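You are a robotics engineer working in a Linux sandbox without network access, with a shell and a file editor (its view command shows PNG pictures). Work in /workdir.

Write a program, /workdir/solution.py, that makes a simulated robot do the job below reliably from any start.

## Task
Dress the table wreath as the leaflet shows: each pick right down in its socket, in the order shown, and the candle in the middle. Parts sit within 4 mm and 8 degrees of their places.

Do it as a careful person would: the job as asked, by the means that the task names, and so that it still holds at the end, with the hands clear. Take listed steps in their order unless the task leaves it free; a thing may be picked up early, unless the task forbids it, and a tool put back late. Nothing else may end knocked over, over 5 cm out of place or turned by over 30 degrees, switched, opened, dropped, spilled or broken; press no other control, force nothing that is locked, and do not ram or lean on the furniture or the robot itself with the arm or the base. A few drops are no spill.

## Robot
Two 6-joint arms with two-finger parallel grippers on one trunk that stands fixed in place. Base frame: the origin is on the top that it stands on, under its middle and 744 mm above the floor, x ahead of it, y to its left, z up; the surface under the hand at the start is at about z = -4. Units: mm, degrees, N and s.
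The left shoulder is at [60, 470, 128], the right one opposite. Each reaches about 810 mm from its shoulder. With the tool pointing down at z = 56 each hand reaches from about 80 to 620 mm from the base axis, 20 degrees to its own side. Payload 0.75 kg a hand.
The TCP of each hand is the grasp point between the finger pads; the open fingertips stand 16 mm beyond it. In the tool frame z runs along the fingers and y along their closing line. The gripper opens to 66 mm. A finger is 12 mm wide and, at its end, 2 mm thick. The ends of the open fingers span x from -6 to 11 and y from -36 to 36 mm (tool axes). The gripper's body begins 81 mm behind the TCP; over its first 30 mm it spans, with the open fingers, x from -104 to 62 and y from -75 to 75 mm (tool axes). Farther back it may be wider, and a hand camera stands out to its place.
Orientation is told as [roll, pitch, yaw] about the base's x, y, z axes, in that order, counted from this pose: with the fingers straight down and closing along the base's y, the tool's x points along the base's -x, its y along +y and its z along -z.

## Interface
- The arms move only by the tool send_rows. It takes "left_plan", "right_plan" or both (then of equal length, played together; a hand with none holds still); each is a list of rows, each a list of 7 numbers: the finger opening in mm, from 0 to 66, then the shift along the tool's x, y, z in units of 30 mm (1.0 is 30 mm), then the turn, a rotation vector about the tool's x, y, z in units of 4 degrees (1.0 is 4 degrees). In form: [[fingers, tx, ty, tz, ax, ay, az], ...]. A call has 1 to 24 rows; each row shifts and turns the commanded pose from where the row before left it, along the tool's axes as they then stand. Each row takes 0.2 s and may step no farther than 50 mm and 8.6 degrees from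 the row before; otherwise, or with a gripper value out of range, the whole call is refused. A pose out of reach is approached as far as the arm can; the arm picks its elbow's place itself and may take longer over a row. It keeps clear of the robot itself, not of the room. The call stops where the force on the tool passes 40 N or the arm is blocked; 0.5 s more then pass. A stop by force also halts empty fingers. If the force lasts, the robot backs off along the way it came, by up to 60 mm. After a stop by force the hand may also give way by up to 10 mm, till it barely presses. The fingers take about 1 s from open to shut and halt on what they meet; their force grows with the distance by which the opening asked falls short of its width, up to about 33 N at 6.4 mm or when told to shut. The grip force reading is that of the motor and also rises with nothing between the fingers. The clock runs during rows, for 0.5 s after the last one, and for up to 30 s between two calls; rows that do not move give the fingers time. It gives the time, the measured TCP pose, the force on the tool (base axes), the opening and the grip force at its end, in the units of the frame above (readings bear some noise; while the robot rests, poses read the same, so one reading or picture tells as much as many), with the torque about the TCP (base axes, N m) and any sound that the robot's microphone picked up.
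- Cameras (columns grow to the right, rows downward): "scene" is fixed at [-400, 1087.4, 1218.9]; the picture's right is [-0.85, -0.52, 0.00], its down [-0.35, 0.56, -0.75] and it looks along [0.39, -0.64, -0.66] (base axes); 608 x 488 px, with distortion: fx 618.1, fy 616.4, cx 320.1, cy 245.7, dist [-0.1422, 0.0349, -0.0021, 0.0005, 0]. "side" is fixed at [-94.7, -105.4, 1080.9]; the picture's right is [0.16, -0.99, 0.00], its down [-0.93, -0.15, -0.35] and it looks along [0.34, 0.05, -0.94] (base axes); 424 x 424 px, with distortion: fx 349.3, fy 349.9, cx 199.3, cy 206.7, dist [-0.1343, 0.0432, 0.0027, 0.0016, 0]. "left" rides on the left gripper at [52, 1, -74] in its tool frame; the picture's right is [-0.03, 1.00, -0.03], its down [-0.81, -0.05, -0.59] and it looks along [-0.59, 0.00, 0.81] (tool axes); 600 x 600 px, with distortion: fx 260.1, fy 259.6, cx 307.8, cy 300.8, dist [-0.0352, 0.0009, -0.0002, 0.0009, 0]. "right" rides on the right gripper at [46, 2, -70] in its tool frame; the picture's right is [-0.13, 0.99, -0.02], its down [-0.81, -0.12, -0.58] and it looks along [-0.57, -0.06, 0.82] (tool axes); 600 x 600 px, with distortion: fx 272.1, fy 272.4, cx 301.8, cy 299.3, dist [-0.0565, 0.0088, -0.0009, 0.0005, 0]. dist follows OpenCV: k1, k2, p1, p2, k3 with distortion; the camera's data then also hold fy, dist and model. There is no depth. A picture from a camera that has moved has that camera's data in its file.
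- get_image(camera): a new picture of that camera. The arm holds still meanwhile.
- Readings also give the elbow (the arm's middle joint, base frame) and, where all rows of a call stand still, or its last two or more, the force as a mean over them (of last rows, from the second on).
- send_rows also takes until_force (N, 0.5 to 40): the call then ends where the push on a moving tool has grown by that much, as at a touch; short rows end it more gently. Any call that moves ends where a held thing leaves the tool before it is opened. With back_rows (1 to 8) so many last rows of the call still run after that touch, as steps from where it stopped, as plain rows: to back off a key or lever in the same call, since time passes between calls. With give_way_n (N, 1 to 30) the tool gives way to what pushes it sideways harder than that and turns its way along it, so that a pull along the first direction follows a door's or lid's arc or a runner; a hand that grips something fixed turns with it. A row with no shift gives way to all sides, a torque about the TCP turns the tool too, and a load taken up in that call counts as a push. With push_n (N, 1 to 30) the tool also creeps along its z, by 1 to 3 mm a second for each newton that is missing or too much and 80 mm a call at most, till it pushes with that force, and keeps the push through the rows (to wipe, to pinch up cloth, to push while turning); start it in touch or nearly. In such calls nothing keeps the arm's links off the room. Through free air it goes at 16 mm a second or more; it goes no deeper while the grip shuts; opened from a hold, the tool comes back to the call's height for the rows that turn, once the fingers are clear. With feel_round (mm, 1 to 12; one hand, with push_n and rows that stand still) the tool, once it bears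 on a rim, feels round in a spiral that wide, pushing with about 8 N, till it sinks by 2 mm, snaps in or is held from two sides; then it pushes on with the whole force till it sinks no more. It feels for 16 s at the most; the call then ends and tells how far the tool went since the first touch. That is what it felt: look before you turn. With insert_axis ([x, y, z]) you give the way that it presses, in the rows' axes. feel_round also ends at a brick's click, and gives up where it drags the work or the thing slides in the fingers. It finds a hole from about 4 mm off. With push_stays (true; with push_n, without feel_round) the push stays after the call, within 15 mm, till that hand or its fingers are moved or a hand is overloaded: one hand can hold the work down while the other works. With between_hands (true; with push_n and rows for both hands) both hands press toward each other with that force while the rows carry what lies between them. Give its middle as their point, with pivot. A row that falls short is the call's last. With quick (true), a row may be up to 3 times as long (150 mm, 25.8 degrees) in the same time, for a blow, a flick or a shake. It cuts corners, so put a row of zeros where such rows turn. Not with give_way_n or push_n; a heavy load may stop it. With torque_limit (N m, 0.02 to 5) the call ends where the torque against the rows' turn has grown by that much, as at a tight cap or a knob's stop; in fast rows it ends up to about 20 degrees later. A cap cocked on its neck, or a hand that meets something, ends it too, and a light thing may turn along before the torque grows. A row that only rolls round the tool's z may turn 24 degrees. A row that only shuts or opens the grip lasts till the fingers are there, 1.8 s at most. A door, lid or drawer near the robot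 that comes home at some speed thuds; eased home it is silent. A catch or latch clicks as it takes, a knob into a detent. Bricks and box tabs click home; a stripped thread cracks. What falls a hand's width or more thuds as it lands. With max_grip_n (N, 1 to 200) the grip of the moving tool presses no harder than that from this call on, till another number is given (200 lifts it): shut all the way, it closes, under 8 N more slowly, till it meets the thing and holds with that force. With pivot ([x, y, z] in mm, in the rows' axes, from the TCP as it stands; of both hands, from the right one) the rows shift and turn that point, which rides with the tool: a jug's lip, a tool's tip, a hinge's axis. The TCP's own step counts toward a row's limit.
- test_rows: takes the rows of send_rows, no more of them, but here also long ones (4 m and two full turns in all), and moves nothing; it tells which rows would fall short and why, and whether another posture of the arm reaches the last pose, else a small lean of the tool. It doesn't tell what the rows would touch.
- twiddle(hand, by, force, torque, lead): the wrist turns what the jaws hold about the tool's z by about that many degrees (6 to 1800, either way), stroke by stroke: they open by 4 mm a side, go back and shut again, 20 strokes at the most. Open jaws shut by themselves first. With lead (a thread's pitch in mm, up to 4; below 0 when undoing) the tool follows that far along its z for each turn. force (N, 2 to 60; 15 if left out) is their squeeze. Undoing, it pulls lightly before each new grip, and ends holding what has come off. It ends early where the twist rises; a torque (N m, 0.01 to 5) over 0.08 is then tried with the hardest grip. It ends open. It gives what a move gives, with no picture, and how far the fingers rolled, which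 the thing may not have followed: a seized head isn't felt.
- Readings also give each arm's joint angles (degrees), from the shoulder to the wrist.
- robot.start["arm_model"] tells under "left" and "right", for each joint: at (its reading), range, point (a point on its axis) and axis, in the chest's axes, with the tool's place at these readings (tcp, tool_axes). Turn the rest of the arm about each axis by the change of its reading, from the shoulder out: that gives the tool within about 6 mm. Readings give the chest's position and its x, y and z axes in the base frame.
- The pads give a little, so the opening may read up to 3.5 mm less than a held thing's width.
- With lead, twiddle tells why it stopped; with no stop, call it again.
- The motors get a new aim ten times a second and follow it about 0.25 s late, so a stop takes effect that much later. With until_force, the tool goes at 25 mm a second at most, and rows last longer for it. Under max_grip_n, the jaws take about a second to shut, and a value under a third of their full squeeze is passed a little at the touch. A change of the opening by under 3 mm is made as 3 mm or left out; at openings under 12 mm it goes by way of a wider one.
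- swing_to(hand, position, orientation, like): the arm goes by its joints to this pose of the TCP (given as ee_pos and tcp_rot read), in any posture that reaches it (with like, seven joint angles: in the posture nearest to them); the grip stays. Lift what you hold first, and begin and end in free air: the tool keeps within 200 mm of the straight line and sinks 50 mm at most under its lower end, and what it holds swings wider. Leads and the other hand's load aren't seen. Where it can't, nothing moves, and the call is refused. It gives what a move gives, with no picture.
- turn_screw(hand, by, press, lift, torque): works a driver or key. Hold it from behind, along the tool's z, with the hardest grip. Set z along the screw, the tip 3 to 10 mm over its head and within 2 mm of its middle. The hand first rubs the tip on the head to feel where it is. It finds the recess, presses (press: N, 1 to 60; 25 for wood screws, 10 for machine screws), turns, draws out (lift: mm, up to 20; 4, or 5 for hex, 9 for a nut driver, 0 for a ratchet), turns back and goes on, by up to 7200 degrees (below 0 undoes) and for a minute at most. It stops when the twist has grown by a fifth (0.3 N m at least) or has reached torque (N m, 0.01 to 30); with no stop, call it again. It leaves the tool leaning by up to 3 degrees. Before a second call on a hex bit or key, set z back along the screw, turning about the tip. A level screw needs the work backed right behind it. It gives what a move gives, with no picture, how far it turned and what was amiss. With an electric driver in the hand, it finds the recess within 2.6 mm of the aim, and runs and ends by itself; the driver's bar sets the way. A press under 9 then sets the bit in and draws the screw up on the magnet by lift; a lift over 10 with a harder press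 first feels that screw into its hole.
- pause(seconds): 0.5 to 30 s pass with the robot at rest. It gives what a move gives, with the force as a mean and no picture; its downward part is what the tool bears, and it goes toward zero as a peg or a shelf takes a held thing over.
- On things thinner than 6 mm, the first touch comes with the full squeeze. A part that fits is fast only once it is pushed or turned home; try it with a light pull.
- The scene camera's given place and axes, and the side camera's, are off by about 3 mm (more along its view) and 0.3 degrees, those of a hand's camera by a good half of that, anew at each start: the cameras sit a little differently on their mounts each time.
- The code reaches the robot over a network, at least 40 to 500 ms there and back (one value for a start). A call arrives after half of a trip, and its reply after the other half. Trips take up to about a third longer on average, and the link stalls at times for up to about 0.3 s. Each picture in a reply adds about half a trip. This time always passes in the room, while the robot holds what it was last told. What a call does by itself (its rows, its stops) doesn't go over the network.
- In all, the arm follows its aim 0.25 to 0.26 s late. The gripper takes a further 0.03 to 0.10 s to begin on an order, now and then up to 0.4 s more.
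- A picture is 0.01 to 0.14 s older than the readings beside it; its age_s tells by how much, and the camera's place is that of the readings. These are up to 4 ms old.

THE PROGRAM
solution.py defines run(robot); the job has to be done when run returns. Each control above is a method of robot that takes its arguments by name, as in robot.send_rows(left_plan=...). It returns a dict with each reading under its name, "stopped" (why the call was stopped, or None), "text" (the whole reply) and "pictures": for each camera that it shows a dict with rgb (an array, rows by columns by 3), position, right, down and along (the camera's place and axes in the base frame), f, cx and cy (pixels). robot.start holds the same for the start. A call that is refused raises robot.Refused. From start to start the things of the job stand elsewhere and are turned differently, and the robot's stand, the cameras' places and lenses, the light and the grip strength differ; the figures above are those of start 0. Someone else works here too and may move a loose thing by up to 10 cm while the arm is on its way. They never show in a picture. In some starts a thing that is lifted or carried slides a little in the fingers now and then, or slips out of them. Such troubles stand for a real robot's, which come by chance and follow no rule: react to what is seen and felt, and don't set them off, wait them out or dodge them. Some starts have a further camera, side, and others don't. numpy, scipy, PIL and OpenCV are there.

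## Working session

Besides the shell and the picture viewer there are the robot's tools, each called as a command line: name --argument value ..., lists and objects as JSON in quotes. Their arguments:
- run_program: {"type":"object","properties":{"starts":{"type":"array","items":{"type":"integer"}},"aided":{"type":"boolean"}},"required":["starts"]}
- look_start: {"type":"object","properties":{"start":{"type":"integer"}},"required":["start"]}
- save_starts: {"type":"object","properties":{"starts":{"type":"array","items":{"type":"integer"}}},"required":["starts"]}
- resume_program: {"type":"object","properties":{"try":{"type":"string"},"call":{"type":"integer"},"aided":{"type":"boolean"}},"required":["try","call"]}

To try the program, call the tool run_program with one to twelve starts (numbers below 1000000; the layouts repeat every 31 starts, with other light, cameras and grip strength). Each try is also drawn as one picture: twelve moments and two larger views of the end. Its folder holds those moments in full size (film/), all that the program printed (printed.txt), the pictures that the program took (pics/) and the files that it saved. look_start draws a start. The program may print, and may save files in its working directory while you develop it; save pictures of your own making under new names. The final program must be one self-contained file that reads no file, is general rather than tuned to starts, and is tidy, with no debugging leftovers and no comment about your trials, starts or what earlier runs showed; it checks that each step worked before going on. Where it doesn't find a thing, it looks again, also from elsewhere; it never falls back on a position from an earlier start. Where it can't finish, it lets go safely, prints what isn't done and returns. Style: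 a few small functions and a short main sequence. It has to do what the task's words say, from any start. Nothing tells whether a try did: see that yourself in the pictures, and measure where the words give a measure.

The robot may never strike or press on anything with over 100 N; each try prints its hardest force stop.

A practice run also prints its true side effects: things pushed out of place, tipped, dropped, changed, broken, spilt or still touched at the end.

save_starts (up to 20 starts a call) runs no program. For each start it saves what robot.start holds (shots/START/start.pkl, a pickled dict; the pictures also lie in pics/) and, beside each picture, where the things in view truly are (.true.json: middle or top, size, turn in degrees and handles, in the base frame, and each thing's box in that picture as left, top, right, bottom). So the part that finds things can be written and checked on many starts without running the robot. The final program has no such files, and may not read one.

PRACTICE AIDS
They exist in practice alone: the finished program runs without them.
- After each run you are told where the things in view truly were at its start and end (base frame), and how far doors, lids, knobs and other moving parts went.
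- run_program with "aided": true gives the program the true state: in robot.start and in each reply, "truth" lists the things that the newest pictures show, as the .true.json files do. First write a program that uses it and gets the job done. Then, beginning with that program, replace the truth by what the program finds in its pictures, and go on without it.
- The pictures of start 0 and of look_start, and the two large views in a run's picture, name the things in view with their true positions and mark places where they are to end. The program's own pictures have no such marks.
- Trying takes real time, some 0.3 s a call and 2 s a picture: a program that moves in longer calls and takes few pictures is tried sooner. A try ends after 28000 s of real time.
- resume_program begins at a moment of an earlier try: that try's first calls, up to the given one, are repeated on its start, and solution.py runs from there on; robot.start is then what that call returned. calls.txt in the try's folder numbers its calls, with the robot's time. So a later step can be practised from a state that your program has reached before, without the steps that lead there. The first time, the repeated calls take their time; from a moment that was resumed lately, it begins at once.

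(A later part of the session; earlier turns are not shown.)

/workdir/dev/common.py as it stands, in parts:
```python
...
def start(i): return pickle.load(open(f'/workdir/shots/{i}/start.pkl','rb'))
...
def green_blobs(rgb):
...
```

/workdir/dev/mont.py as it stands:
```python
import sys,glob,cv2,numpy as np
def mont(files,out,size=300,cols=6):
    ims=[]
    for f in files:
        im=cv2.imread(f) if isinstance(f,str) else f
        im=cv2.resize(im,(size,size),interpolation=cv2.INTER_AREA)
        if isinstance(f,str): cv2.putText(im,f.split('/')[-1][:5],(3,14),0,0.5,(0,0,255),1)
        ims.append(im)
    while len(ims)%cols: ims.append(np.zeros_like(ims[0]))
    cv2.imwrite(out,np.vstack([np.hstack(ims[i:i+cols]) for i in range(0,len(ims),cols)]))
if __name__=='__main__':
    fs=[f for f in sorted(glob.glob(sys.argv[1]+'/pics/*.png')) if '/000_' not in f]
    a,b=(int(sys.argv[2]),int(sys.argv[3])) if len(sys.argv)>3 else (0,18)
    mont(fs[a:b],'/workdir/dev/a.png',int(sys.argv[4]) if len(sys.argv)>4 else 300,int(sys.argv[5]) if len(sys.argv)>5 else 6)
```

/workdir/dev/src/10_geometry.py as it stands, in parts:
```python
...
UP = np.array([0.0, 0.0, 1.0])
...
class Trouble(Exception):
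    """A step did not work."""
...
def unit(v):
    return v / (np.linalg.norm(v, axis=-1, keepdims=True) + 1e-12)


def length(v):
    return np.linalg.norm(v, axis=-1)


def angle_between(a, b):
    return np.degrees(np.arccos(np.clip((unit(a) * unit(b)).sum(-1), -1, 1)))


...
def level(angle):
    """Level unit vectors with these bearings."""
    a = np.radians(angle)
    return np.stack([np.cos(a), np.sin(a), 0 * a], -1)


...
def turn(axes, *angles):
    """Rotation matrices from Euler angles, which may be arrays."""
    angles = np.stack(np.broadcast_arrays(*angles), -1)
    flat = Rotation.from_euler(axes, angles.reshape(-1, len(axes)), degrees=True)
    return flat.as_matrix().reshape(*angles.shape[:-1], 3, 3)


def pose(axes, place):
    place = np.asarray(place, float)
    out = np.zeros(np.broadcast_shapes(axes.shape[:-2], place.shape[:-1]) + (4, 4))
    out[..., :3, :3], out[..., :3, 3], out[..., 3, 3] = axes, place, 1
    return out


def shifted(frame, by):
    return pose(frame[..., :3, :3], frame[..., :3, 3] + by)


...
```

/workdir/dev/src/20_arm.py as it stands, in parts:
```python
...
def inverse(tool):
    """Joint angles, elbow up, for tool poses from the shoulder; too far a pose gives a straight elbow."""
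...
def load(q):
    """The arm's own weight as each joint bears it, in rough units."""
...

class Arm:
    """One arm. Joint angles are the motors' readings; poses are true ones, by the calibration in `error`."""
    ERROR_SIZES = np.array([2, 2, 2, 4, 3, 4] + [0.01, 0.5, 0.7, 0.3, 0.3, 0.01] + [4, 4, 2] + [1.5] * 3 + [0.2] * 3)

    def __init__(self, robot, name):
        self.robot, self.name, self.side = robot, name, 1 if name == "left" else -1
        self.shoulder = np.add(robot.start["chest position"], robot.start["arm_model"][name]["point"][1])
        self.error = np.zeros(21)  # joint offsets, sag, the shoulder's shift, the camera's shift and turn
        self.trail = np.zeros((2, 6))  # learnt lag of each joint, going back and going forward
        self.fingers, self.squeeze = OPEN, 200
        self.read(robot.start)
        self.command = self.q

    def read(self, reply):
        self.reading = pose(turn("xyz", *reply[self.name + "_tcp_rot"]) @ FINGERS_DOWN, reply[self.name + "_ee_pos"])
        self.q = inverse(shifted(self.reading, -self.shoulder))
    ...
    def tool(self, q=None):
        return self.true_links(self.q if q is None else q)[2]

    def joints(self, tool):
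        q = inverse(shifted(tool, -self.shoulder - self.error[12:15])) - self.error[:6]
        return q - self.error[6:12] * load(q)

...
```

View /workdir/dev/a.png

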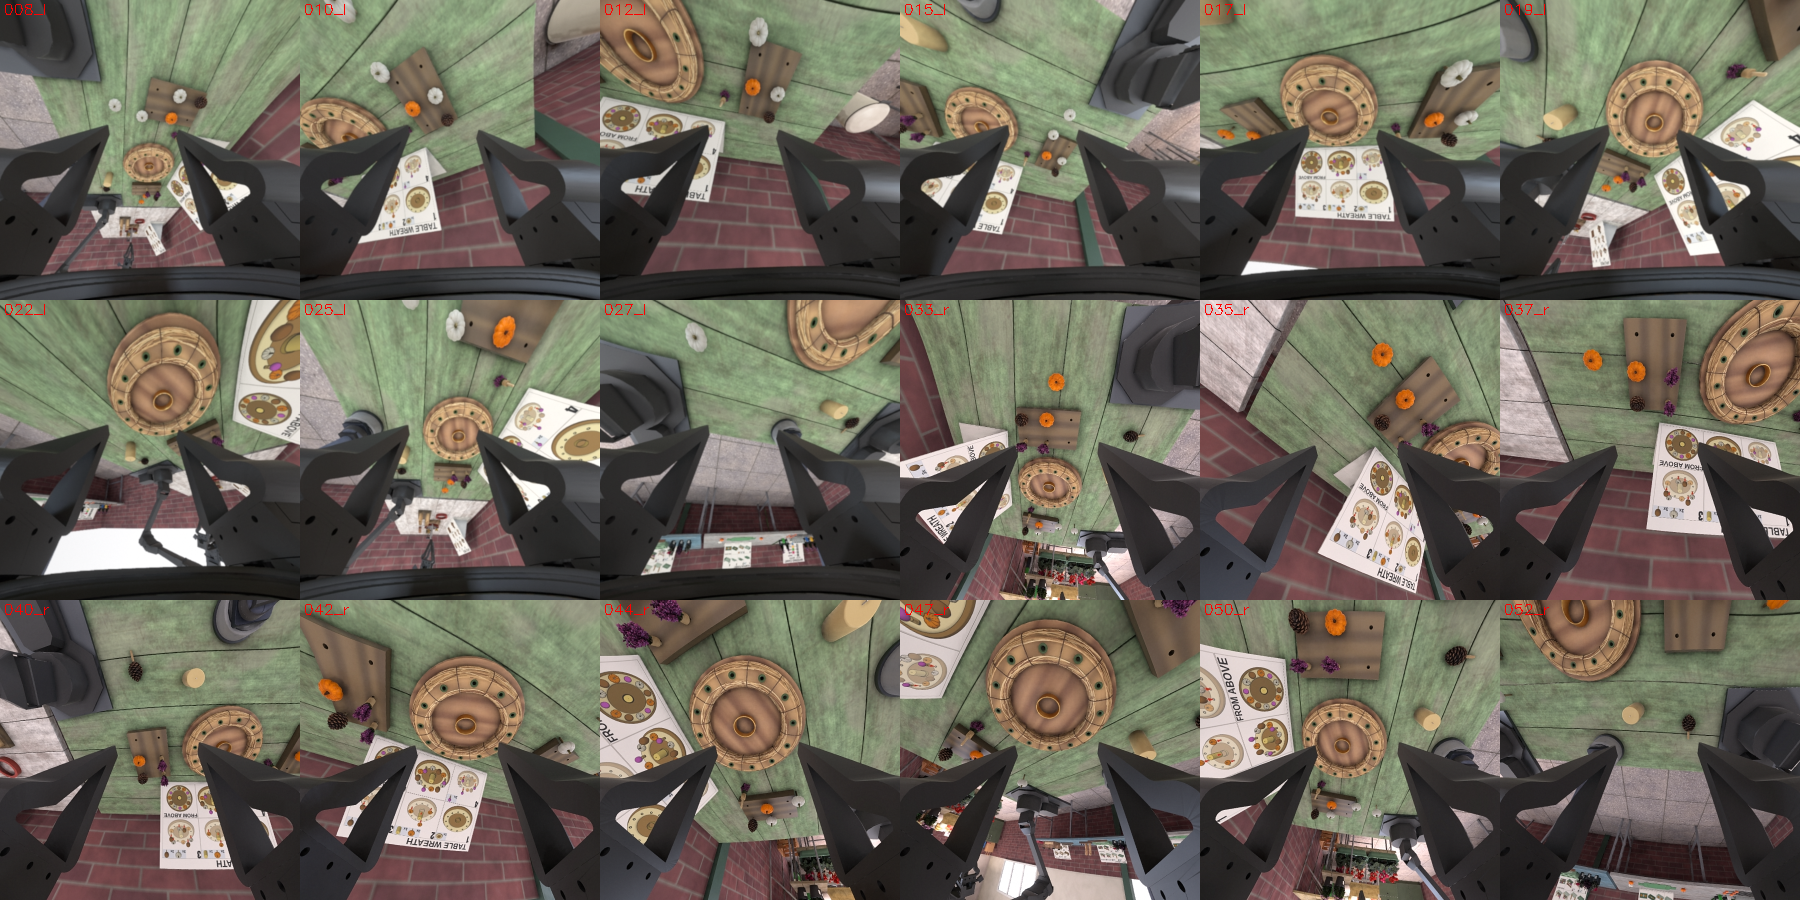

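run_program --starts '[5,7,8,12,15,27,20,23]' --aided true

```text
start 5: the program ran to its end; ended at 74 s after 44 calls; force stops 0; side effects: none; picture: runs/009_start5/film.png
truly, at the start (base frame, mm): straw wreath middle [342.0, 2.0, 16.0], turned -111.0 degrees; pumpkin pick middle [162.0, 316.0, 24.0], turned -165.0 degrees; pine cone pick middle [226.0, -439.0, 6.0], turned -171.0 degrees; gourd pick middle [453.0, 249.0, 30.0], turned 155.0 degrees; heather pick middle [437.0, -235.0, 44.0], turned 26.0 degrees; pumpkin pick middle [354.0, -315.0, 29.0], turned 115.0 degrees; pine cone pick middle [376.0, 257.0, 37.0], turned 25.0 degrees; gourd pick middle [122.0, -83.0, 26.0], turned -100.0 degrees; heather pick middle [529.0, 238.0, 44.0], turned -176.0 degrees; pumpkin pick middle [540.0, 323.0, 29.0], turned -152.0 degrees; pine cone pick middle [431.0, -320.0, 37.0], turned 171.0 degrees; gourd pick middle [462.0, 331.0, 30.0], turned 174.0 degrees; heather pick middle [360.0, -229.0, 44.0], turned -2.0 degrees; pillar candle middle [139.0, -320.0, 32.0], turned 120.0 degrees; pick holder middle [356.0, -273.0, 4.0], turned -94.0 degrees; leaflet middle [655.0, -33.0, 132.0], turned -99.0 degrees
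truly, at the end (base frame, mm): straw wreath middle [342.0, 2.0, 16.0], turned -111.0 degrees; pumpkin pick middle [162.0, 316.0, 24.0], turned -165.0 degrees; pine cone pick middle [226.0, -439.0, 6.0], turned -171.0 degrees; gourd pick middle [453.0, 249.0, 30.0], turned 155.0 degrees; heather pick middle [437.0, -235.0, 44.0], turned 26.0 degrees; pumpkin pick middle [354.0, -315.0, 29.0], turned 115.0 degrees; pine cone pick middle [376.0, 257.0, 37.0], turned 25.0 degrees; gourd pick middle [122.0, -83.0, 26.0], turned -100.0 degrees; heather pick middle [529.0, 238.0, 44.0], turned -176.0 degrees; pumpkin pick middle [540.0, 323.0, 29.0], turned -152.0 degrees; pine cone pick middle [431.0, -320.0, 37.0], turned 171.0 degrees; gourd pick middle [462.0, 331.0, 30.0], turned 174.0 degrees; heather pick middle [360.0, -229.0, 44.0], turned -2.0 degrees; pillar candle middle [139.0, -320.0, 32.0], turned 120.0 degrees; pick holder middle [356.0, -273.0, 4.0], turned -94.0 degrees; pick holder middle [457.0, 290.0, 4.0], turned -96.0 degrees

start 7: the program ran to its end; ended at 94 s after 44 calls; force stops 0; side effects: none; picture: runs/009_start7/film.png
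truly, at the start (base frame, mm): straw wreath middle [285.0, -6.0, 20.0], turned 78.0 degrees; pumpkin pick middle [106.0, 174.0, 27.0], turned -4.0 degrees; pine cone pick middle [267.0, -295.0, 40.0], turned -29.0 degrees; gourd pick middle [451.0, 331.0, 33.0], turned 93.0 degrees; heather pick middle [421.0, -239.0, 46.0], turned 22.0 degrees; pumpkin pick middle [412.0, -317.0, 31.0], turned -67.0 degrees; pine cone pick middle [389.0, 293.0, 40.0], turned 116.0 degrees; gourd pick middle [115.0, 319.0, 29.0], turned -27.0 degrees; heather pick middle [490.0, 263.0, 46.0], turned -139.0 degrees; pumpkin pick middle [429.0, 226.0, 31.0], turned -3.0 degrees; pine cone pick middle [339.0, -306.0, 40.0], turned 127.0 degrees; gourd pick middle [205.0, -417.0, 29.0], turned -165.0 degrees; heather pick middle [349.0, -226.0, 46.0], turned -18.0 degrees; pillar candle middle [97.0, -236.0, 34.0], turned -164.0 degrees; pick holder middle [409.0, 260.0, 9.0], turned -59.0 degrees; leaflet middle [624.0, 11.0, 118.0], turned -92.0 degrees
truly, at the end (base frame, mm): straw wreath middle [285.0, -6.0, 20.0], turned 78.0 degrees; pumpkin pick middle [106.0, 174.0, 27.0], turned -4.0 degrees; pine cone pick middle [267.0, -295.0, 40.0], turned -29.0 degrees; gourd pick middle [451.0, 331.0, 33.0], turned 93.0 degrees; heather pick middle [421.0, -239.0, 46.0], turned 22.0 degrees; pumpkin pick middle [412.0, -317.0, 31.0], turned -67.0 degrees; pine cone pick middle [389.0, 293.0, 40.0], turned 116.0 degrees; gourd pick middle [115.0, 319.0, 29.0], turned -27.0 degrees; heather pick middle [490.0, 263.0, 46.0], turned -139.0 degrees; pumpkin pick middle [429.0, 226.0, 31.0], turned -3.0 degrees; pine cone pick middle [339.0, -306.0, 40.0], turned 127.0 degrees; gourd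 pick middle [205.0, -417.0, 29.0], turned -165.0 degrees; heather pick middle [349.0, -226.0, 46.0], turned -18.0 degrees; pillar candle middle [97.0, -236.0, 34.0], turned -164.0 degrees; pick holder middle [345.0, -267.0, 9.0], turned -98.0 degrees; pick holder middle [409.0, 260.0, 9.0], turned -59.0 degrees

start 8: the program ran to its end; ended at 71 s after 44 calls; force stops 0; side effects: none; picture: runs/009_start8/film.png
truly, at the start (base frame, mm): straw wreath middle [252.0, -1.0, 20.0], turned -100.0 degrees; pumpkin pick middle [33.0, 295.0, 28.0], turned -65.0 degrees; pine cone pick middle [216.0, 206.0, 41.0], turned -83.0 degrees; gourd pick middle [186.0, -309.0, 34.0], turned 106.0 degrees; heather pick middle [386.0, -216.0, 22.0], turned -60.0 degrees; pumpkin pick middle [285.0, 298.0, 32.0], turned 96.0 degrees; pine cone pick middle [207.0, 289.0, 41.0], turned 147.0 degrees; gourd pick middle [2.0, -164.0, 30.0], turned -143.0 degrees; heather pick middle [408.0, 315.0, 6.0], turned 44.0 degrees; pumpkin pick middle [422.0, -337.0, 28.0], turned 159.0 degrees; pine cone pick middle [138.0, 198.0, 41.0], turned 55.0 degrees; gourd pick middle [264.0, -300.0, 34.0], turned 176.0 degrees; heather pick middle [257.0, -220.0, 48.0], turned -13.0 degrees; pillar candle middle [306.0, -475.0, 36.0], turned 157.0 degrees; leaflet middle [540.0, 11.0, 137.0], turned -87.0 degrees; pick holder middle [212.0, 248.0, 8.0], turned -84.0 degrees
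truly, at the end (base frame, mm): straw wreath middle [252.0, -1.0, 20.0], turned -100.0 degrees; pumpkin pick middle [33.0, 295.0, 28.0], turned -65.0 degrees; pine cone pick middle [216.0, 206.0, 41.0], turned -83.0 degrees; gourd pick middle [186.0, -309.0, 34.0], turned 106.0 degrees; heather pick middle [386.0, -216.0, 22.0], turned -60.0 degrees; pumpkin pick middle [285.0, 298.0, 32.0], turned 96.0 degrees; pine cone pick middle [207.0, 289.0, 41.0], turned 147.0 degrees; gourd pick middle [2.0, -164.0, 30.0], turned -143.0 degrees; heather pick middle [408.0, 315.0, 6.0], turned 44.0 degrees; pumpkin pick middle [422.0, -337.0, 28.0], turned 159.0 degrees; pine cone pick middle [138.0, 198.0, 41.0], turned 55.0 degrees; gourd pick middle [264.0, -300.0, 34.0], turned 176.0 degrees; heather pick middle [257.0, -220.0, 48.0], turned -13.0 degrees; pillar candle middle [306.0, -475.0, 36.0], turned 157.0 degrees; pick holder middle [259.0, -259.0, 8.0], turned -84.0 degrees; pick holder middle [212.0, 248.0, 8.0], turned -84.0 degrees

start 12: the program ran to its end; ended at 79 s after 44 calls; force stops 0; side effects: none; picture: runs/009_start12/film.png
truly, at the start (base frame, mm): straw wreath middle [393.0, -50.0, 26.0], turned -93.0 degrees; pumpkin pick middle [199.0, 154.0, 35.0], turned -158.0 degrees; pine cone pick middle [185.0, -235.0, 17.0], turned 7.0 degrees; gourd pick middle [468.0, -378.0, 41.0], turned 166.0 degrees; heather pick middle [473.0, -289.0, 55.0], turned 5.0 degrees; pumpkin pick middle [387.0, -373.0, 39.0], turned 73.0 degrees; pine cone pick middle [377.0, 277.0, 48.0], turned 92.0 degrees; gourd pick middle [250.0, -320.0, 37.0], turned -96.0 degrees; heather pick middle [548.0, 179.0, 12.0], turned -36.0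 degrees; pumpkin pick middle [397.0, 192.0, 39.0], turned 45.0 degrees; pine cone pick middle [456.0, 295.0, 48.0], turned 110.0 degrees; gourd pick middle [284.0, 182.0, 35.0], turned -91.0 degrees; heather pick middle [395.0, -285.0, 55.0], turned -14.0 degrees; pillar candle middle [367.0, -442.0, 42.0], turned -161.0 degrees; pick holder middle [390.0, -330.0, 14.0], turned -93.0 degrees; pick holder middle [387.0, 235.0, 14.0], turned -77.0 degrees
truly, at the end (base frame, mm): straw wreath middle [393.0, -50.0, 26.0], turned -93.0 degrees; pumpkin pick middle [199.0, 154.0, 35.0], turned -158.0 degrees; pine cone pick middle [185.0, -235.0, 17.0], turned 7.0 degrees; gourd pick middle [468.0, -378.0, 41.0], turned 166.0 degrees; heather pick middle [473.0, -289.0, 55.0], turned 5.0 degrees; pumpkin pick middle [387.0, -373.0, 39.0], turned 73.0 degrees; pine cone pick middle [377.0, 277.0, 48.0], turned 92.0 degrees; gourd pick middle [250.0, -320.0, 37.0], turned -96.0 degrees; heather pick middle [548.0, 179.0, 12.0], turned -36.0 degrees; pumpkin pick middle [397.0, 192.0, 39.0], turned 45.0 degrees; pine cone pick middle [456.0, 295.0, 48.0], turned 110.0 degrees; gourd pick middle [284.0, 182.0, 35.0], turned -91.0 degrees; heather pick middle [395.0, -285.0, 55.0], turned -14.0 degrees; pillar candle middle [367.0, -442.0, 42.0], turned -161.0 degrees; pick holder middle [390.0, -330.0, 14.0], turned -93.0 degrees; pick holder middle [387.0, 235.0, 14.0], turned -77.0 degrees

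start 15: the program ran to its end; ended at 77 s after 44 calls; force stops 0; side effects: none; picture: runs/009_start15/film.png
truly, at the start (base frame, mm): straw wreath middle [324.0, 48.0, 26.0], turned -91.0 degrees; pumpkin pick middle [175.0, 332.0, 38.0], turned -8.0 degrees; pine cone pick middle [184.0, -227.0, 16.0], turned -115.0 degrees; gourd pick middle [277.0, 276.0, 40.0], turned -46.0 degrees; heather pick middle [552.0, -250.0, 12.0], turned -33.0 degrees; pumpkin pick middle [288.0, -185.0, 38.0], turned -163.0 degrees; pine cone pick middle [251.0, 357.0, 47.0], turned -152.0 degrees; gourd pick middle [367.0, -271.0, 40.0], turned 67.0 degrees; heather pick middle [458.0, 315.0, 12.0], turned 4.0 degrees; pumpkin pick middle [120.0, -322.0, 34.0], turned -20.0 degrees; pine cone pick middle [410.0, 449.0, 26.0], turned -176.0 degrees; gourd pick middle [201.0, 251.0, 40.0], turned 72.0 degrees; heather pick middle [370.0, -183.0, 54.0], turned -10.0 degrees; pillar candle middle [382.0, -345.0, 42.0], turned 132.0 degrees; pick holder middle [367.0, -228.0, 13.0], turned -90.0 degrees; pick holder middle [264.0, 317.0, 13.0], turned -72.0 degrees
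truly, at the end (base frame, mm): straw wreath middle [324.0, 48.0, 26.0], turned -91.0 degrees; pumpkin pick middle [175.0, 332.0, 38.0], turned -8.0 degrees; pine cone pick middle [184.0, -227.0, 16.0], turned -115.0 degrees; gourd pick middle [277.0, 276.0, 40.0], turned -46.0 degrees; heather pick middle [552.0, -250.0, 12.0], turned -33.0 degrees; pumpkin pick middle [288.0, -185.0, 38.0], turned -163.0 degrees; pine cone pick middle [251.0, 357.0, 47.0], turned -152.0 degrees; gourd pick middle [367.0, -271.0, 40.0], turned 67.0 degrees; heather pick middle [458.0, 315.0, 12.0], turned 4.0 degrees; pumpkin pick middle [120.0, -322.0, 34.0], turned -20.0 degrees; pine cone pick middle [410.0, 449.0, 26.0], turned -176.0 degrees; gourd pick middle [201.0, 251.0, 40.0], turned 72.0 degrees; heather pick middle [370.0, -183.0, 54.0], turned -10.0 degrees; pillar candle middle [382.0, -345.0, 42.0], turned 132.0 degrees; pick holder middle [264.0, 317.0, 13.0], turned -72.0 degrees; pick holder middle [367.0, -228.0, 13.0], turned -90.0 degrees

start 27: the program ran to its end; ended at 73 s after 44 calls; force stops 0; side effects: none; picture: runs/009_start27/film.png
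truly, at the start (base frame, mm): straw wreath middle [348.0, 6.0, 19.0], turned -83.0 degrees; pumpkin pick middle [434.0, 295.0, 32.0], turned 102.0 degrees; pine cone pick middle [239.0, -258.0, 35.0], turned -125.0 degrees; gourd pick middle [362.0, 326.0, 33.0], turned 140.0 degrees; heather pick middle [453.0, -258.0, 26.0], turned -83.0 degrees; pumpkin pick middle [328.0, -292.0, 32.0], turned -45.0 degrees; pine cone pick middle [290.0, 358.0, 41.0], turned -18.0 degrees; gourd pick middle [117.0, -66.0, 29.0], turned 73.0 degrees; heather pick middle [512.0, 195.0, 5.0], turned 12.0 degrees; pumpkin pick middle [506.0, -333.0, 21.0], turned -79.0 degrees; pine cone pick middle [329.0, 249.0, 41.0], turned -2.0 degrees; gourd pick middle [236.0, 322.0, 29.0], turned 42.0 degrees; heather pick middle [335.0, -211.0, 47.0], turned -13.0 degrees; pillar candle middle [315.0, -376.0, 35.0], turned 131.0 degrees; pick holder middle [330.0, -251.0, 7.0], turned -93.0 degrees; pick holder middle [345.0, 288.0, 7.0], turned -114.0 degrees
truly, at the end (base frame, mm): straw wreath middle [348.0, 6.0, 19.0], turned -83.0 degrees; pumpkin pick middle [434.0, 295.0, 32.0], turned 102.0 degrees; pine cone pick middle [239.0, -258.0, 35.0], turned -125.0 degrees; gourd pick middle [362.0, 326.0, 33.0], turned 140.0 degrees; heather pick middle [453.0, -258.0, 26.0], turned -83.0 degrees; pumpkin pick middle [328.0, -292.0, 32.0], turned -45.0 degrees; pine cone pick middle [290.0, 358.0, 41.0], turned -18.0 degrees; gourd pick middle [117.0, -66.0, 29.0], turned 73.0 degrees; heather pick middle [512.0, 195.0, 5.0], turned 12.0 degrees; pumpkin pick middle [506.0, -333.0, 21.0], turned -79.0 degrees; pine cone pick middle [329.0, 249.0, 41.0], turned -2.0 degrees;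 gourd pick middle [236.0, 322.0, 29.0], turned 42.0 degrees; heather pick middle [335.0, -211.0, 47.0], turned -13.0 degrees; pillar candle middle [315.0, -376.0, 35.0], turned 131.0 degrees; pick holder middle [345.0, 288.0, 7.0], turned -114.0 degrees; pick holder middle [330.0, -251.0, 7.0], turned -93.0 degrees

start 20: the program ran to its end; ended at 77 s after 44 calls; force stops 0; side effects: none; picture: runs/009_start20/film.png
truly, at the start (base frame, mm): straw wreath middle [339.0, -23.0, 21.0], turned -91.0 degrees; pumpkin pick middle [601.0, -261.0, 29.0], turned -66.0 degrees; pine cone pick middle [275.0, -339.0, 43.0], turned -151.0 degrees; gourd pick middle [333.0, 191.0, 36.0], turned 41.0 degrees; heather pick middle [417.0, -222.0, 49.0], turned 36.0 degrees; pumpkin pick middle [354.0, -324.0, 34.0], turned -108.0 degrees; pine cone pick middle [324.0, 277.0, 43.0], turned -13.0 degrees; gourd pick middle [259.0, -254.0, 36.0], turned -113.0 degrees; heather pick middle [412.0, 198.0, 49.0], turned -164.0 degrees; pumpkin pick middle [96.0, 170.0, 29.0], turned -72.0 degrees; pine cone pick middle [404.0, 286.0, 43.0], turned -85.0 degrees; gourd pick middle [320.0, -445.0, 31.0], turned 82.0 degrees; heather pick middle [340.0, -237.0, 49.0], turned 1.0 degrees; pillar candle middle [79.0, 336.0, 37.0], turned 115.0 degrees; pick holder middle [329.0, 234.0, 9.0], turned -84.0 degrees; pick holder middle [346.0, -282.0, 9.0], turned -79.0 degrees
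truly, at the end (base frame, mm): straw wreath middle [339.0, -23.0, 21.0], turned -91.0 degrees; pumpkin pick middle [601.0, -261.0, 29.0], turned -66.0 degrees; pine cone pick middle [275.0, -339.0, 43.0], turned -151.0 degrees; gourd pick middle [333.0, 191.0, 36.0], turned 41.0 degrees; heather pick middle [417.0, -222.0, 49.0], turned 36.0 degrees; pumpkin pick middle [354.0, -324.0, 34.0], turned -108.0 degrees; pine cone pick middle [324.0, 277.0, 43.0], turned -13.0 degrees; gourd pick middle [259.0, -254.0, 36.0], turned -113.0 degrees; heather pick middle [412.0, 198.0, 49.0], turned -164.0 degrees; pumpkin pick middle [96.0, 170.0, 29.0], turned -72.0 degrees; pine cone pick middle [404.0, 286.0, 43.0], turned -85.0 degrees; gourd pick middle [320.0, -445.0, 31.0], turned 82.0 degrees; heather pick middle [340.0, -237.0, 49.0], turned 1.0 degrees; pillar candle middle [79.0, 336.0, 37.0], turned 115.0 degrees; pick holder middle [346.0, -282.0, 9.0], turned -79.0 degrees; pick holder middle [329.0, 234.0, 9.0], turned -84.0 degrees

start 23: the program ran to its end; ended at 72 s after 44 calls; force stops 0; side effects: none; picture: runs/009_start23/film.png
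truly, at the start (base frame, mm): straw wreath middle [353.0, -5.0, 18.0], turned -95.0 degrees; pumpkin pick middle [67.0, 286.0, 26.0], turned -173.0 degrees; pine cone pick middle [239.0, -313.0, 38.0], turned -48.0 degrees; gourd pick middle [520.0, 255.0, 31.0], turned -48.0 degrees; heather pick middle [413.0, -200.0, 6.0], turned -3.0 degrees; pumpkin pick middle [442.0, 186.0, 29.0], turned 12.0 degrees; pine cone pick middle [162.0, -243.0, 38.0], turned -116.0 degrees; gourd pick middle [449.0, 262.0, 31.0], turned 34.0 degrees; heather pick middle [512.0, 177.0, 43.0], turned -176.0 degrees; pumpkin pick middle [383.0, -333.0, 26.0], turned -53.0 degrees; pine cone pick middle [169.0, -319.0, 38.0], turned 32.0 degrees; gourd pick middle [151.0, 134.0, 27.0], turned -63.0 degrees; heather pick middle [235.0, -235.0, 43.0], turned -5.0 degrees; pillar candle middle [192.0, -389.0, 32.0], turned 133.0 degrees; pick holder middle [236.0, -275.0, 7.0], turned -85.0 degrees; pick holder middle [446.0, 224.0, 7.0], turned -96.0 degrees
truly, at the end (base frame, mm): straw wreath middle [353.0, -5.0, 18.0], turned -95.0 degrees; pumpkin pick middle [67.0, 286.0, 26.0], turned -173.0 degrees; pine cone pick middle [239.0, -313.0, 38.0], turned -48.0 degrees; gourd pick middle [520.0, 255.0, 31.0], turned -48.0 degrees; heather pick middle [413.0, -200.0, 6.0], turned -3.0 degrees; pumpkin pick middle [442.0, 186.0, 29.0], turned 12.0 degrees; pine cone pick middle [162.0, -243.0, 38.0], turned -116.0 degrees; gourd pick middle [449.0, 262.0, 31.0], turned 34.0 degrees; heather pick middle [512.0, 177.0, 43.0], turned -176.0 degrees; pumpkin pick middle [383.0, -333.0, 26.0], turned -53.0 degrees; pine cone pick middle [169.0, -319.0, 38.0], turned 32.0 degrees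; gourd pick middle [151.0, 134.0, 27.0], turned -63.0 degrees; heather pick middle [235.0, -235.0, 43.0], turned -5.0 degrees; pillar candle middle [192.0, -389.0, 32.0], turned 133.0 degrees; pick holder middle [236.0, -275.0, 7.0], turned -85.0 degrees; pick holder middle [446.0, 224.0, 7.0], turned -96.0 degrees
```

```bash
cd /workdir && python3 -c "
import pickle
L=pickle.load(open('runs/008_start1/log.pkl','rb'))
for n,kw,o in L:
    if n=='get_image':
        print(o.keys(), o['pictures']); 
        for t in o['truth'][:5]: print(t)
        break
"; cat runs/008_start1/calls.txt | head -12 | cut -c1-200
```

```text
dict_keys(['stopped', 'text', 'taken', 'truth', 'pictures']) {'left': {'position': array([297.3, 421.1, 403.6]), 'right': array([0.9966, 0.0787, 0.0258]), 'down': array([ 0.0466, -0.7908,  0.6102]), 'along': array([ 0.0683, -0.6069, -0.7919]), 'f': 213.2, 'cx': 295.7, 'cy': 301.5, 'fy': 214.0, 'dist': array([-0.0473,  0.0218,  0.0012, -0.0022,  0.    ]), 'model': 'radial', 'age_s': 0.035}}
{'name': 'straw wreath', 'centre': [351.0, -18.0, 15.0], 'size': [280.0, 280.0, 48.0], 'yaw': -75.0, 'tilt': 0, 'foot_top_z': [-9.0, 39.0]}
{'name': 'pumpkin pick', 'centre': [324.0, -414.0, 23.0], 'size': [44.0, 43.0, 63.0], 'yaw': 175.0, 'tilt': 0, 'foot_top_z': [-9.0, 54.0]}
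{'name': 'pine cone pick', 'centre': [67.0, -265.0, 6.0], 'size': [39.0, 39.0, 80.0], 'yaw': 97.0, 'tilt': 76, 'foot_top_z': [-26.0, 39.0]}
{'name': 'gourd pick', 'centre': [422.0, 343.0, 28.0], 'size': [41.0, 41.0, 67.0], 'yaw': -157.0, 'tilt': 0, 'foot_top_z': [-5.0, 61.0]}
{'name': 'heather pick', 'centre': [425.0, -236.0, 41.0], 'size': [39.0, 39.0, 92.0], 'yaw': 12.0, 'tilt': 3, 'foot_top_z': [-6.0, 87.0]}
1 0.8 s swing_to
2 4.6 s send_rows
3 5.4 s swing_to
4 9.0 s send_rows
5 12.6 s send_rows
6 12.7 s get_image
7 15.1 s send_rows
8 15.2 s get_image
9 17.4 s send_rows
10 17.4 s get_image
11 19.9 s send_rows
12 19.9 s get_image
```

```bash
cd /workdir && cat > dev/src/30_view.py <<'E'


# ---------------------------------------------------------------- pictures

class View:
    """A picture from a hand's camera, with the joint readings at which it was taken."""

    def __init__(self, arm, picture):
        self.arm, self.rgb = arm, picture["rgb"]
        self.q = inverse(shifted(camera_pose(picture) @ np.linalg.inv(arm.mount), -arm.shoulder))
        self.focal, self.centre = np.array([picture["f"], picture["fy"]]), np.array([picture["cx"], picture["cy"]])
        self.lens = np.array(picture["dist"], float)

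    def camera(self):
        return self.arm.tool(self.q) @ self.arm.eye()

    def distort(self, xy):
        k1, k2, p1, p2, k3 = self.lens
        r2 = np.minimum((xy * xy).sum(-1, keepdims=True), 5)
        return xy * (1 + r2 * (k1 + r2 * (k2 + r2 * k3)) + 2 * xy @ [[p2], [p1]]) + r2 * [p2, p1]

    def project(self, points):
        """Pixels of points in the base frame, and the pixels that a millimetre spans there."""
        camera = self.camera()
        local = (points - camera[:3, 3]) @ camera[:3, :3]
        depth = np.maximum(local[..., 2:], 1e-3)
        return self.distort(local[..., :2] / depth) * self.focal + self.centre, self.focal[0] / depth[..., 0]

    def rays(self, pixels):
        xy = seen = (pixels - self.centre) / self.focal
        for _ in range(12):
            xy = xy + 0.8 * (seen - self.distort(xy))
        return unit(np.insert(xy, 2, 1, axis=-1)) @ self.camera()[:3, :3].T

    def at_height(self, pixels, z):
        eye, rays = self.camera()[:3, 3], self.rays(pixels)
        return eye + rays * (z - eye[2]) / np.minimum(rays[..., 2:], -1e-3)
E
python3 - <<'E'
import re
p='/workdir/dev/src/20_arm.py';s=open(p).read()
s=s.replace('''        self.command = self.q

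    def read(''','''        self.command = self.q
        self.mount = np.linalg.inv(self.reading) @ camera_pose(robot.start["pictures"][name])

    def read(''')
s=s.replace('''    def joints(self, tool):''','''    def eye(self):
        """The camera's pose in the tool frame."""
        return self.mount @ pose(turn("xyz", *self.error[18:]), self.error[15:18])

    def joints(self, tool):''')
s=s.replace('''class Arm:''','''def camera_pose(picture):
    axes = np.column_stack([picture["right"], picture["down"], picture["along"]])
    return pose(Rotation.from_matrix(axes).as_matrix(), picture["position"])


class Arm:''')
open(p,'w').write(s)
E
cat > dev/h.py <<'E'
"""offline harness"""
import glob,pickle,json,os,sys,time,numpy as np,cv2
np.set_printoptions(precision=2,suppress=True,linewidth=190)
for _f in sorted(glob.glob('/workdir/dev/src/*.py')): exec(compile(open(_f).read(),_f,'exec'))
sys.path.insert(0,'/workdir/dev')
from mont import mont
class Fake:
    def __init__(s,start): s.start=start
def rgbof(f): return cv2.imread(f)[...,::-1].copy()
def load_run(d):
    d=d if '/' in d else '/workdir/runs/'+d
    L=pickle.load(open(d+'/log.pkl','rb'))
    rob=Fake(L[0][2]);arms={n:Arm(rob,n) for n in('left','right')}
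    fs=[f for f in sorted(glob.glob(d+'/pics/*.png'),key=lambda f:int(os.path.basename(f).split('_')[0])) if '/000_' not in f]
    views=[];tr=list(L[0][2].get('truth',[]))
    for (n,kw,o),f in zip([l for l in L if l[0]=='get_image'],fs):
        c=kw['camera'];p=dict(o['pictures'][c],rgb=rgbof(f));v=View(arms[c],p);v.file=f;v.truth=o.get('truth',[]);views.append(v)
        for t in v.truth:
            if not any(t['name']==u['name'] and np.linalg.norm(np.subtract(t['centre'],u['centre']))<5 for u in tr): tr.append(t)
    return list(arms.values()),views,tr
SURVEYS=sorted(os.path.basename(d) for d in glob.glob('/workdir/runs/00[89]_*'))
E
cat > dev/t1.py <<'E'
exec(open('/workdir/dev/h.py').read())
from common import green_blobs
for d in SURVEYS:
    arms,views,tr=load_run(d)
    print(d,[ (round(a.mount[0,3]),round(a.mount[2,3]),round(float(angle_between(a.mount[:3,2],UP)))) for a in arms],[v.focal[0] for v in views[::9]],[v.lens[:2] for v in views[::9]],[len(green_blobs(v.rgb)) for v in views], len(tr))
    v=views[0];px=np.array([[0,0],[599,0],[300,300.]]);print(np.abs(v.project(v.camera()[:3,3]+300*v.rays(px))[0]-px).max())
E
python3 dev/t1.py
```

```text
008_start0 [(53, -75, 36), (45, -69, 35)] [np.float64(260.1), np.float64(272.1)] [array([-0.04,  0.  ]), array([-0.06,  0.01])] [7, 7, 12, 15, 18, 18, 11, 14, 9, 16, 11, 4, 15, 15, 18, 20, 25, 11] 17
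0.002045849367561914
008_start1 [(52, -75, 38), (53, -73, 31)] [np.float64(213.2), np.float64(252.9)] [array([-0.05,  0.02]), array([-0.1 ,  0.02])] [6, 6, 14, 9, 16, 18, 12, 9, 5, 10, 19, 17, 15, 20, 22, 23, 25, 16] 17
0.001241948421466077
008_start2 [(51, -76, 35), (47, -71, 34)] [np.float64(221.6), np.float64(228.8)] [array([-0.08,  0.03]), array([-0.03,  0.  ])] [12, 10, 9, 16, 20, 19, 16, 15, 10, 15, 9, 7, 14, 20, 18, 21, 20, 18] 17
0.0004587213487639019
008_start3 [(53, -75, 39), (42, -69, 30)] [np.float64(270.5), np.float64(239.2)] [array([-0.08,  0.01]), array([-0.08,  0.03])] [6, 5, 6, 11, 20, 16, 16, 13, 10, 8, 11, 12, 9, 14, 22, 20, 22, 10] 17
0.10223018922744131
009_start12 [(47, -71, 38), (52, -73, 37)] [np.float64(274.3), np.float64(289.9)] [array([-0.08,  0.02]), array([-0.04,  0.  ])] [13, 10, 12, 11, 17, 21, 12, 15, 8, 13, 6, 10, 19, 17, 16, 22, 16, 6] 17
2.631850293255411e-09
009_start15 [(47, -71, 33), (54, -73, 39)] [np.float64(276.0), np.float64(241.7)] [array([-0.03,  0.  ]), array([-0.07,  0.02])] [12, 9, 8, 15, 17, 16, 12, 16, 12, 13, 7, 8, 12, 15, 15, 22, 20, 10] 17
0.0002141690931694029
009_start20 [(47, -71, 37), (54, -73, 37)] [np.float64(239.8), np.float64(246.1)] [array([-0.09,  0.02]), array([-0.1 ,  0.02])] [11, 6, 10, 10, 19, 14, 17, 21, 9, 11, 13, 12, 11, 22, 26, 21, 22, 8] 17
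3.97251369577134e-08
009_start23 [(47, -72, 33), (54, -75, 40)] [np.float64(247.8), np.float64(274.9)] [array([-0.05,  0.01]), array([-0.04, -0.  ])] [8, 7, 8, 9, 15, 17, 16, 15, 15, 14, 16, 14, 14, 22, 17, 21, 19, 7] 17
5.429455995908938e-09
009_start27 [(47, -76, 33), (45, -70, 35)] [np.float64(245.0), np.float64(234.7)] [array([-0.1 ,  0.03]), array([-0.04,  0.03])] [9, 10, 13, 15, 20, 19, 19, 22, 16, 13, 8, 10, 7, 15, 21, 11, 15, 5] 17
3.424510168770212e-07
009_start5 [(50, -74, 32), (54, -75, 34)] [np.float64(265.5), np.float64(221.8)] [array([-0.09,  0.02]), array([-0.06,  0.01])] [6, 9, 12, 10, 17, 18, 20, 14, 10, 6, 11, 13, 14, 13, 23, 14, 13, 7] 17
6.879508873680606e-08
009_start7 [(50, -75, 38), (53, -72, 32)] [np.float64(363.7), np.float64(290.3)] [array([-0.1,  0. ]), array([-0.05, -0.  ])] [17, 6, 1, 9, 13, 16, 12, 16, 5, 15, 11, 10, 17, 18, 18, 19, 18, 9] 17
0.39512234025073667
009_start8 [(49, -74, 38), (49, -74, 39)] [np.float64(232.7), np.float64(232.0)] [array([-0.04,  0.  ]), array([-0.09,  0.03])] [11, 8, 13, 14, 16, 18, 12, 19, 10, 7, 8, 8, 17, 21, 19, 20, 15, 16] 17
3.9183232502182364e-05
```

```bash
cd /workdir && cat > dev/src/40_wreath.py <<'E'


# ---------------------------------------------------------------- the wreath, and calibration on its sockets

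RING, SOCKET_TOP, SOCKET_DEPTH = 110.0, 50.0, 29.5


class Wreath:
    def __init__(self, values):
        self.values = np.array(values, float)
        self.middle, self.phase, self.scale = self.values[:3], self.values[3], self.values[4] / RING
        self.sockets = self.middle + self.values[4] * level(self.phase + 30 * np.arange(12))
        self.table = self.middle[2] - SOCKET_TOP * self.scale


def green_spots(rgb):
    """Middles of the small round patches that are greener than all round them, as empty sockets are."""
    smooth = cv2.GaussianBlur(rgb.astype(np.float32), (0, 0), 0.9) + 6
    green = np.log(smooth[..., 1] / smooth[..., 0])
    green -= cv2.morphologyEx(cv2.GaussianBlur(green, (0, 0), 1.5), cv2.MORPH_OPEN, np.ones((45, 45), np.uint8))
    spots = []
    for outline in cv2.findContours(np.uint8(green > 0.22), cv2.RETR_LIST, cv2.CHAIN_APPROX_NONE)[0]:
        hull = cv2.moments(cv2.convexHull(outline))
        whole = 0 < outline.min() and outline.max() < len(rgb) - 1
        if whole and hull["m00"] > 10 and -cv2.contourArea(outline, True) > 0.85 * hull["m00"]:
            spots.append((hull["m10"] / hull["m00"], hull["m01"] / hull["m00"]))
    return np.reshape(spots, (-1, 2))


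def match_sockets(view, wreath, within):
    """The numbers and pixels of the sockets that show within so many mm of where they are expected."""
    gaps = length(wreath.sockets[:, None] - view.at_height(view.spots, wreath.middle[2]))
    numbers, spots = np.nonzero((gaps < within) & (gaps == gaps.min(1, keepdims=True, initial=within)))
    return numbers, view.spots[spots]


def guess_wreath(view):
    """The ring of twelve that takes in most of a picture's green spots, or None."""
    spots = view.at_height(view.spots, SOCKET_TOP) @ [1, 1j, 0]
    spokes = (spots[:, None] - spots) / (np.exp(2j * np.pi / 3) - 1)
    rings = [Wreath([middle.real, middle.imag, SOCKET_TOP, np.angle(spoke, deg=True), abs(spoke)])
             for middle, spoke in zip((spots - spokes).ravel(), spokes.ravel()) if 0.75 < abs(spoke) / RING < 1.3]
    counts = [len(match_sockets(view, ring, 12)[0]) for ring in rings]
    return rings[np.argmax(counts)] if max(counts, default=0) >= 8 else None


def adjust(wreath, sightings):
    """Fit the wreath and the errors of the arms to sightings of sockets: (view, numbers, pixels)."""
    arms = list(dict.fromkeys(view.arm for view, _, _ in sightings))

    def misfit(x):
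        for arm, error in zip(arms, x[5:].reshape(len(arms), -1)):
            arm.error = error * Arm.ERROR_SIZES
        sockets = Wreath(x[:5]).sockets
        off = np.concatenate([view.project(sockets[numbers])[0] - pixels for view, numbers, pixels in sightings])
        return np.r_[(off / 0.5 / (1 + length(off)[:, None] ** 2) ** 0.35).ravel(), x[5:]]

    x = least_squares(misfit, np.r_[wreath.values, np.ravel([arm.error / Arm.ERROR_SIZES for arm in arms])],
                      max_nfev=30).x
    misfit(x)
    return Wreath(x[:5])


def calibrate(views):
    """Find the wreath in one arm's pictures and calibrate that arm on it."""
    guesses = [(view, ring) for view, ring in zip(views, map(guess_wreath, views)) if ring]
    if len(guesses) < 2:
        raise Trouble("the wreath is not seen")
    middle = np.median([ring.middle for _, ring in guesses], axis=0)
    wreath = min((ring for _, ring in guesses), key=lambda ring: length(ring.middle - middle))
    sightings = []
    for view, ring in guesses:
        numbers, pixels = match_sockets(view, ring, 12)
        if length(ring.middle - wreath.middle) < 80:
            sightings.append((view, (numbers + round((ring.phase - wreath.phase) / 30)) % 12, pixels))
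    return refine(adjust(wreath, sightings), views)


def refine(wreath, views):
    sightings = [(view, *match_sockets(view, wreath, 7)) for view in views]
    return adjust(wreath, [s for s in sightings if len(s[1]) >= 4])
E
python3 - <<'E'
p='/workdir/dev/src/30_view.py';s=open(p).read()
s=s.replace('''        self.lens = np.array(picture["dist"], float)
''','''        self.lens = np.array(picture["dist"], float)
        self.spots = green_spots(self.rgb)
''')
open(p,'w').write(s)
E
cat > dev/t1.py <<'E'
exec(open('/workdir/dev/h.py').read())
for d in SURVEYS:
    arms,views,tr=load_run(d);t0=time.process_time()
    w=[calibrate([v for v in views if v.arm is a]) for a in arms]
    W=refine(Wreath(np.r_[(w[0].middle+w[1].middle)/2,w[0].values[3:]]),views)
    T=[t for t in tr if 'wreath' in t['name']][0];s=T['size'][0]/290
    tv=np.r_[T['centre'][:2],T['foot_top_z'][1],T['yaw'],110*s]
    def e(w): x=w.values-tv;x[3]=(x[3]+15)%30-15;return x
    r=[];n=[]
    for v in views:
        k,p=match_sockets(v,W,7);n.append(len(k))
        r.append(np.median(length(v.project(W.sockets[k])[0]-p)) if len(k)>=4 else 0)
    print(d,e(w[0]),e(w[1]),e(W),'t %.1f'%(time.process_time()-t0));print('   ',n,np.array(r))
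    for a in arms: print('   ',a.error)
    pickle.dump((W.values,[a.error for a in arms]),open(f'/workdir/runs/{d}/cal.pkl','wb'))
E
python3 dev/t1.py
```

```text
008_start0 [ 1.67  1.84  0.41  0.61 -0.01] [-4.16  5.1  -1.52  1.13 -0.16] [ 0.79  2.46 -0.59  0.53 -0.1 ] t 4.1
    [2, 3, 4, 10, 10, 11, 7, 7, 5, 4, 2, 3, 9, 9, 11, 10, 11, 5] [0.   0.   0.19 0.21 0.33 0.29 0.23 0.24 0.22 0.07 0.   0.   0.21 0.14 0.13 0.17 0.26 0.15]
    [-0.08  0.21 -0.39  0.65  0.17 -0.28 -0.    0.08  0.27 -0.11  0.01  0.   -0.16  0.6  -0.57  0.1   0.72  0.74 -0.14  0.13  0.08]
    [-0.6   0.01  0.04  2.46 -0.58 -1.44  0.   -0.07  0.04  0.01 -0.05 -0.    0.17 -0.6   0.57 -0.91 -0.05  0.05  0.03  0.01  0.02]Traceback (most recent call last):
  File "/workdir/dev/t1.py", line 4, in <module>
    w=[calibrate([v for v in views if v.arm is a]) for a in arms]
       ~~~~~~~~~^^^^^^^^^^^^^^^^^^^^^^^^^^^^^^^^^^
  File "/workdir/dev/src/40_wreath.py", line 68, in calibrate
    raise Trouble("the wreath is not seen")
Trouble: the wreath is not seen
```

```bash
cd /workdir && cat > dev/t2.py <<'E'
exec(open('/workdir/dev/h.py').read())
ims=[]
for d,i in [('008_start1',4),('008_start1',5),('008_start1',14),('009_start7',5),('009_start27',14),('009_start20',5),('008_start2',15),('009_start5',15)]:
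    arms,views,tr=load_run(d);v=views[i];T=tr[0]
    c,k=v.project(np.r_[T['centre'][:2],40.]);h=int(k*175)
    im=cv2.getRectSubPix(v.rgb[...,::-1].copy(),(2*h,2*h),tuple(c));z=450/(2*h);im=cv2.resize(im,(450,450),interpolation=cv2.INTER_CUBIC)
    for p in v.spots: cv2.circle(im,tuple(((p-c+h)*z).astype(int).tolist()),16,(255,0,0),1)
    ims.append(im)
mont(ims,'/workdir/dev/a.png',450,4)
E
python3 dev/t2.py
```

```text
(no output)
```

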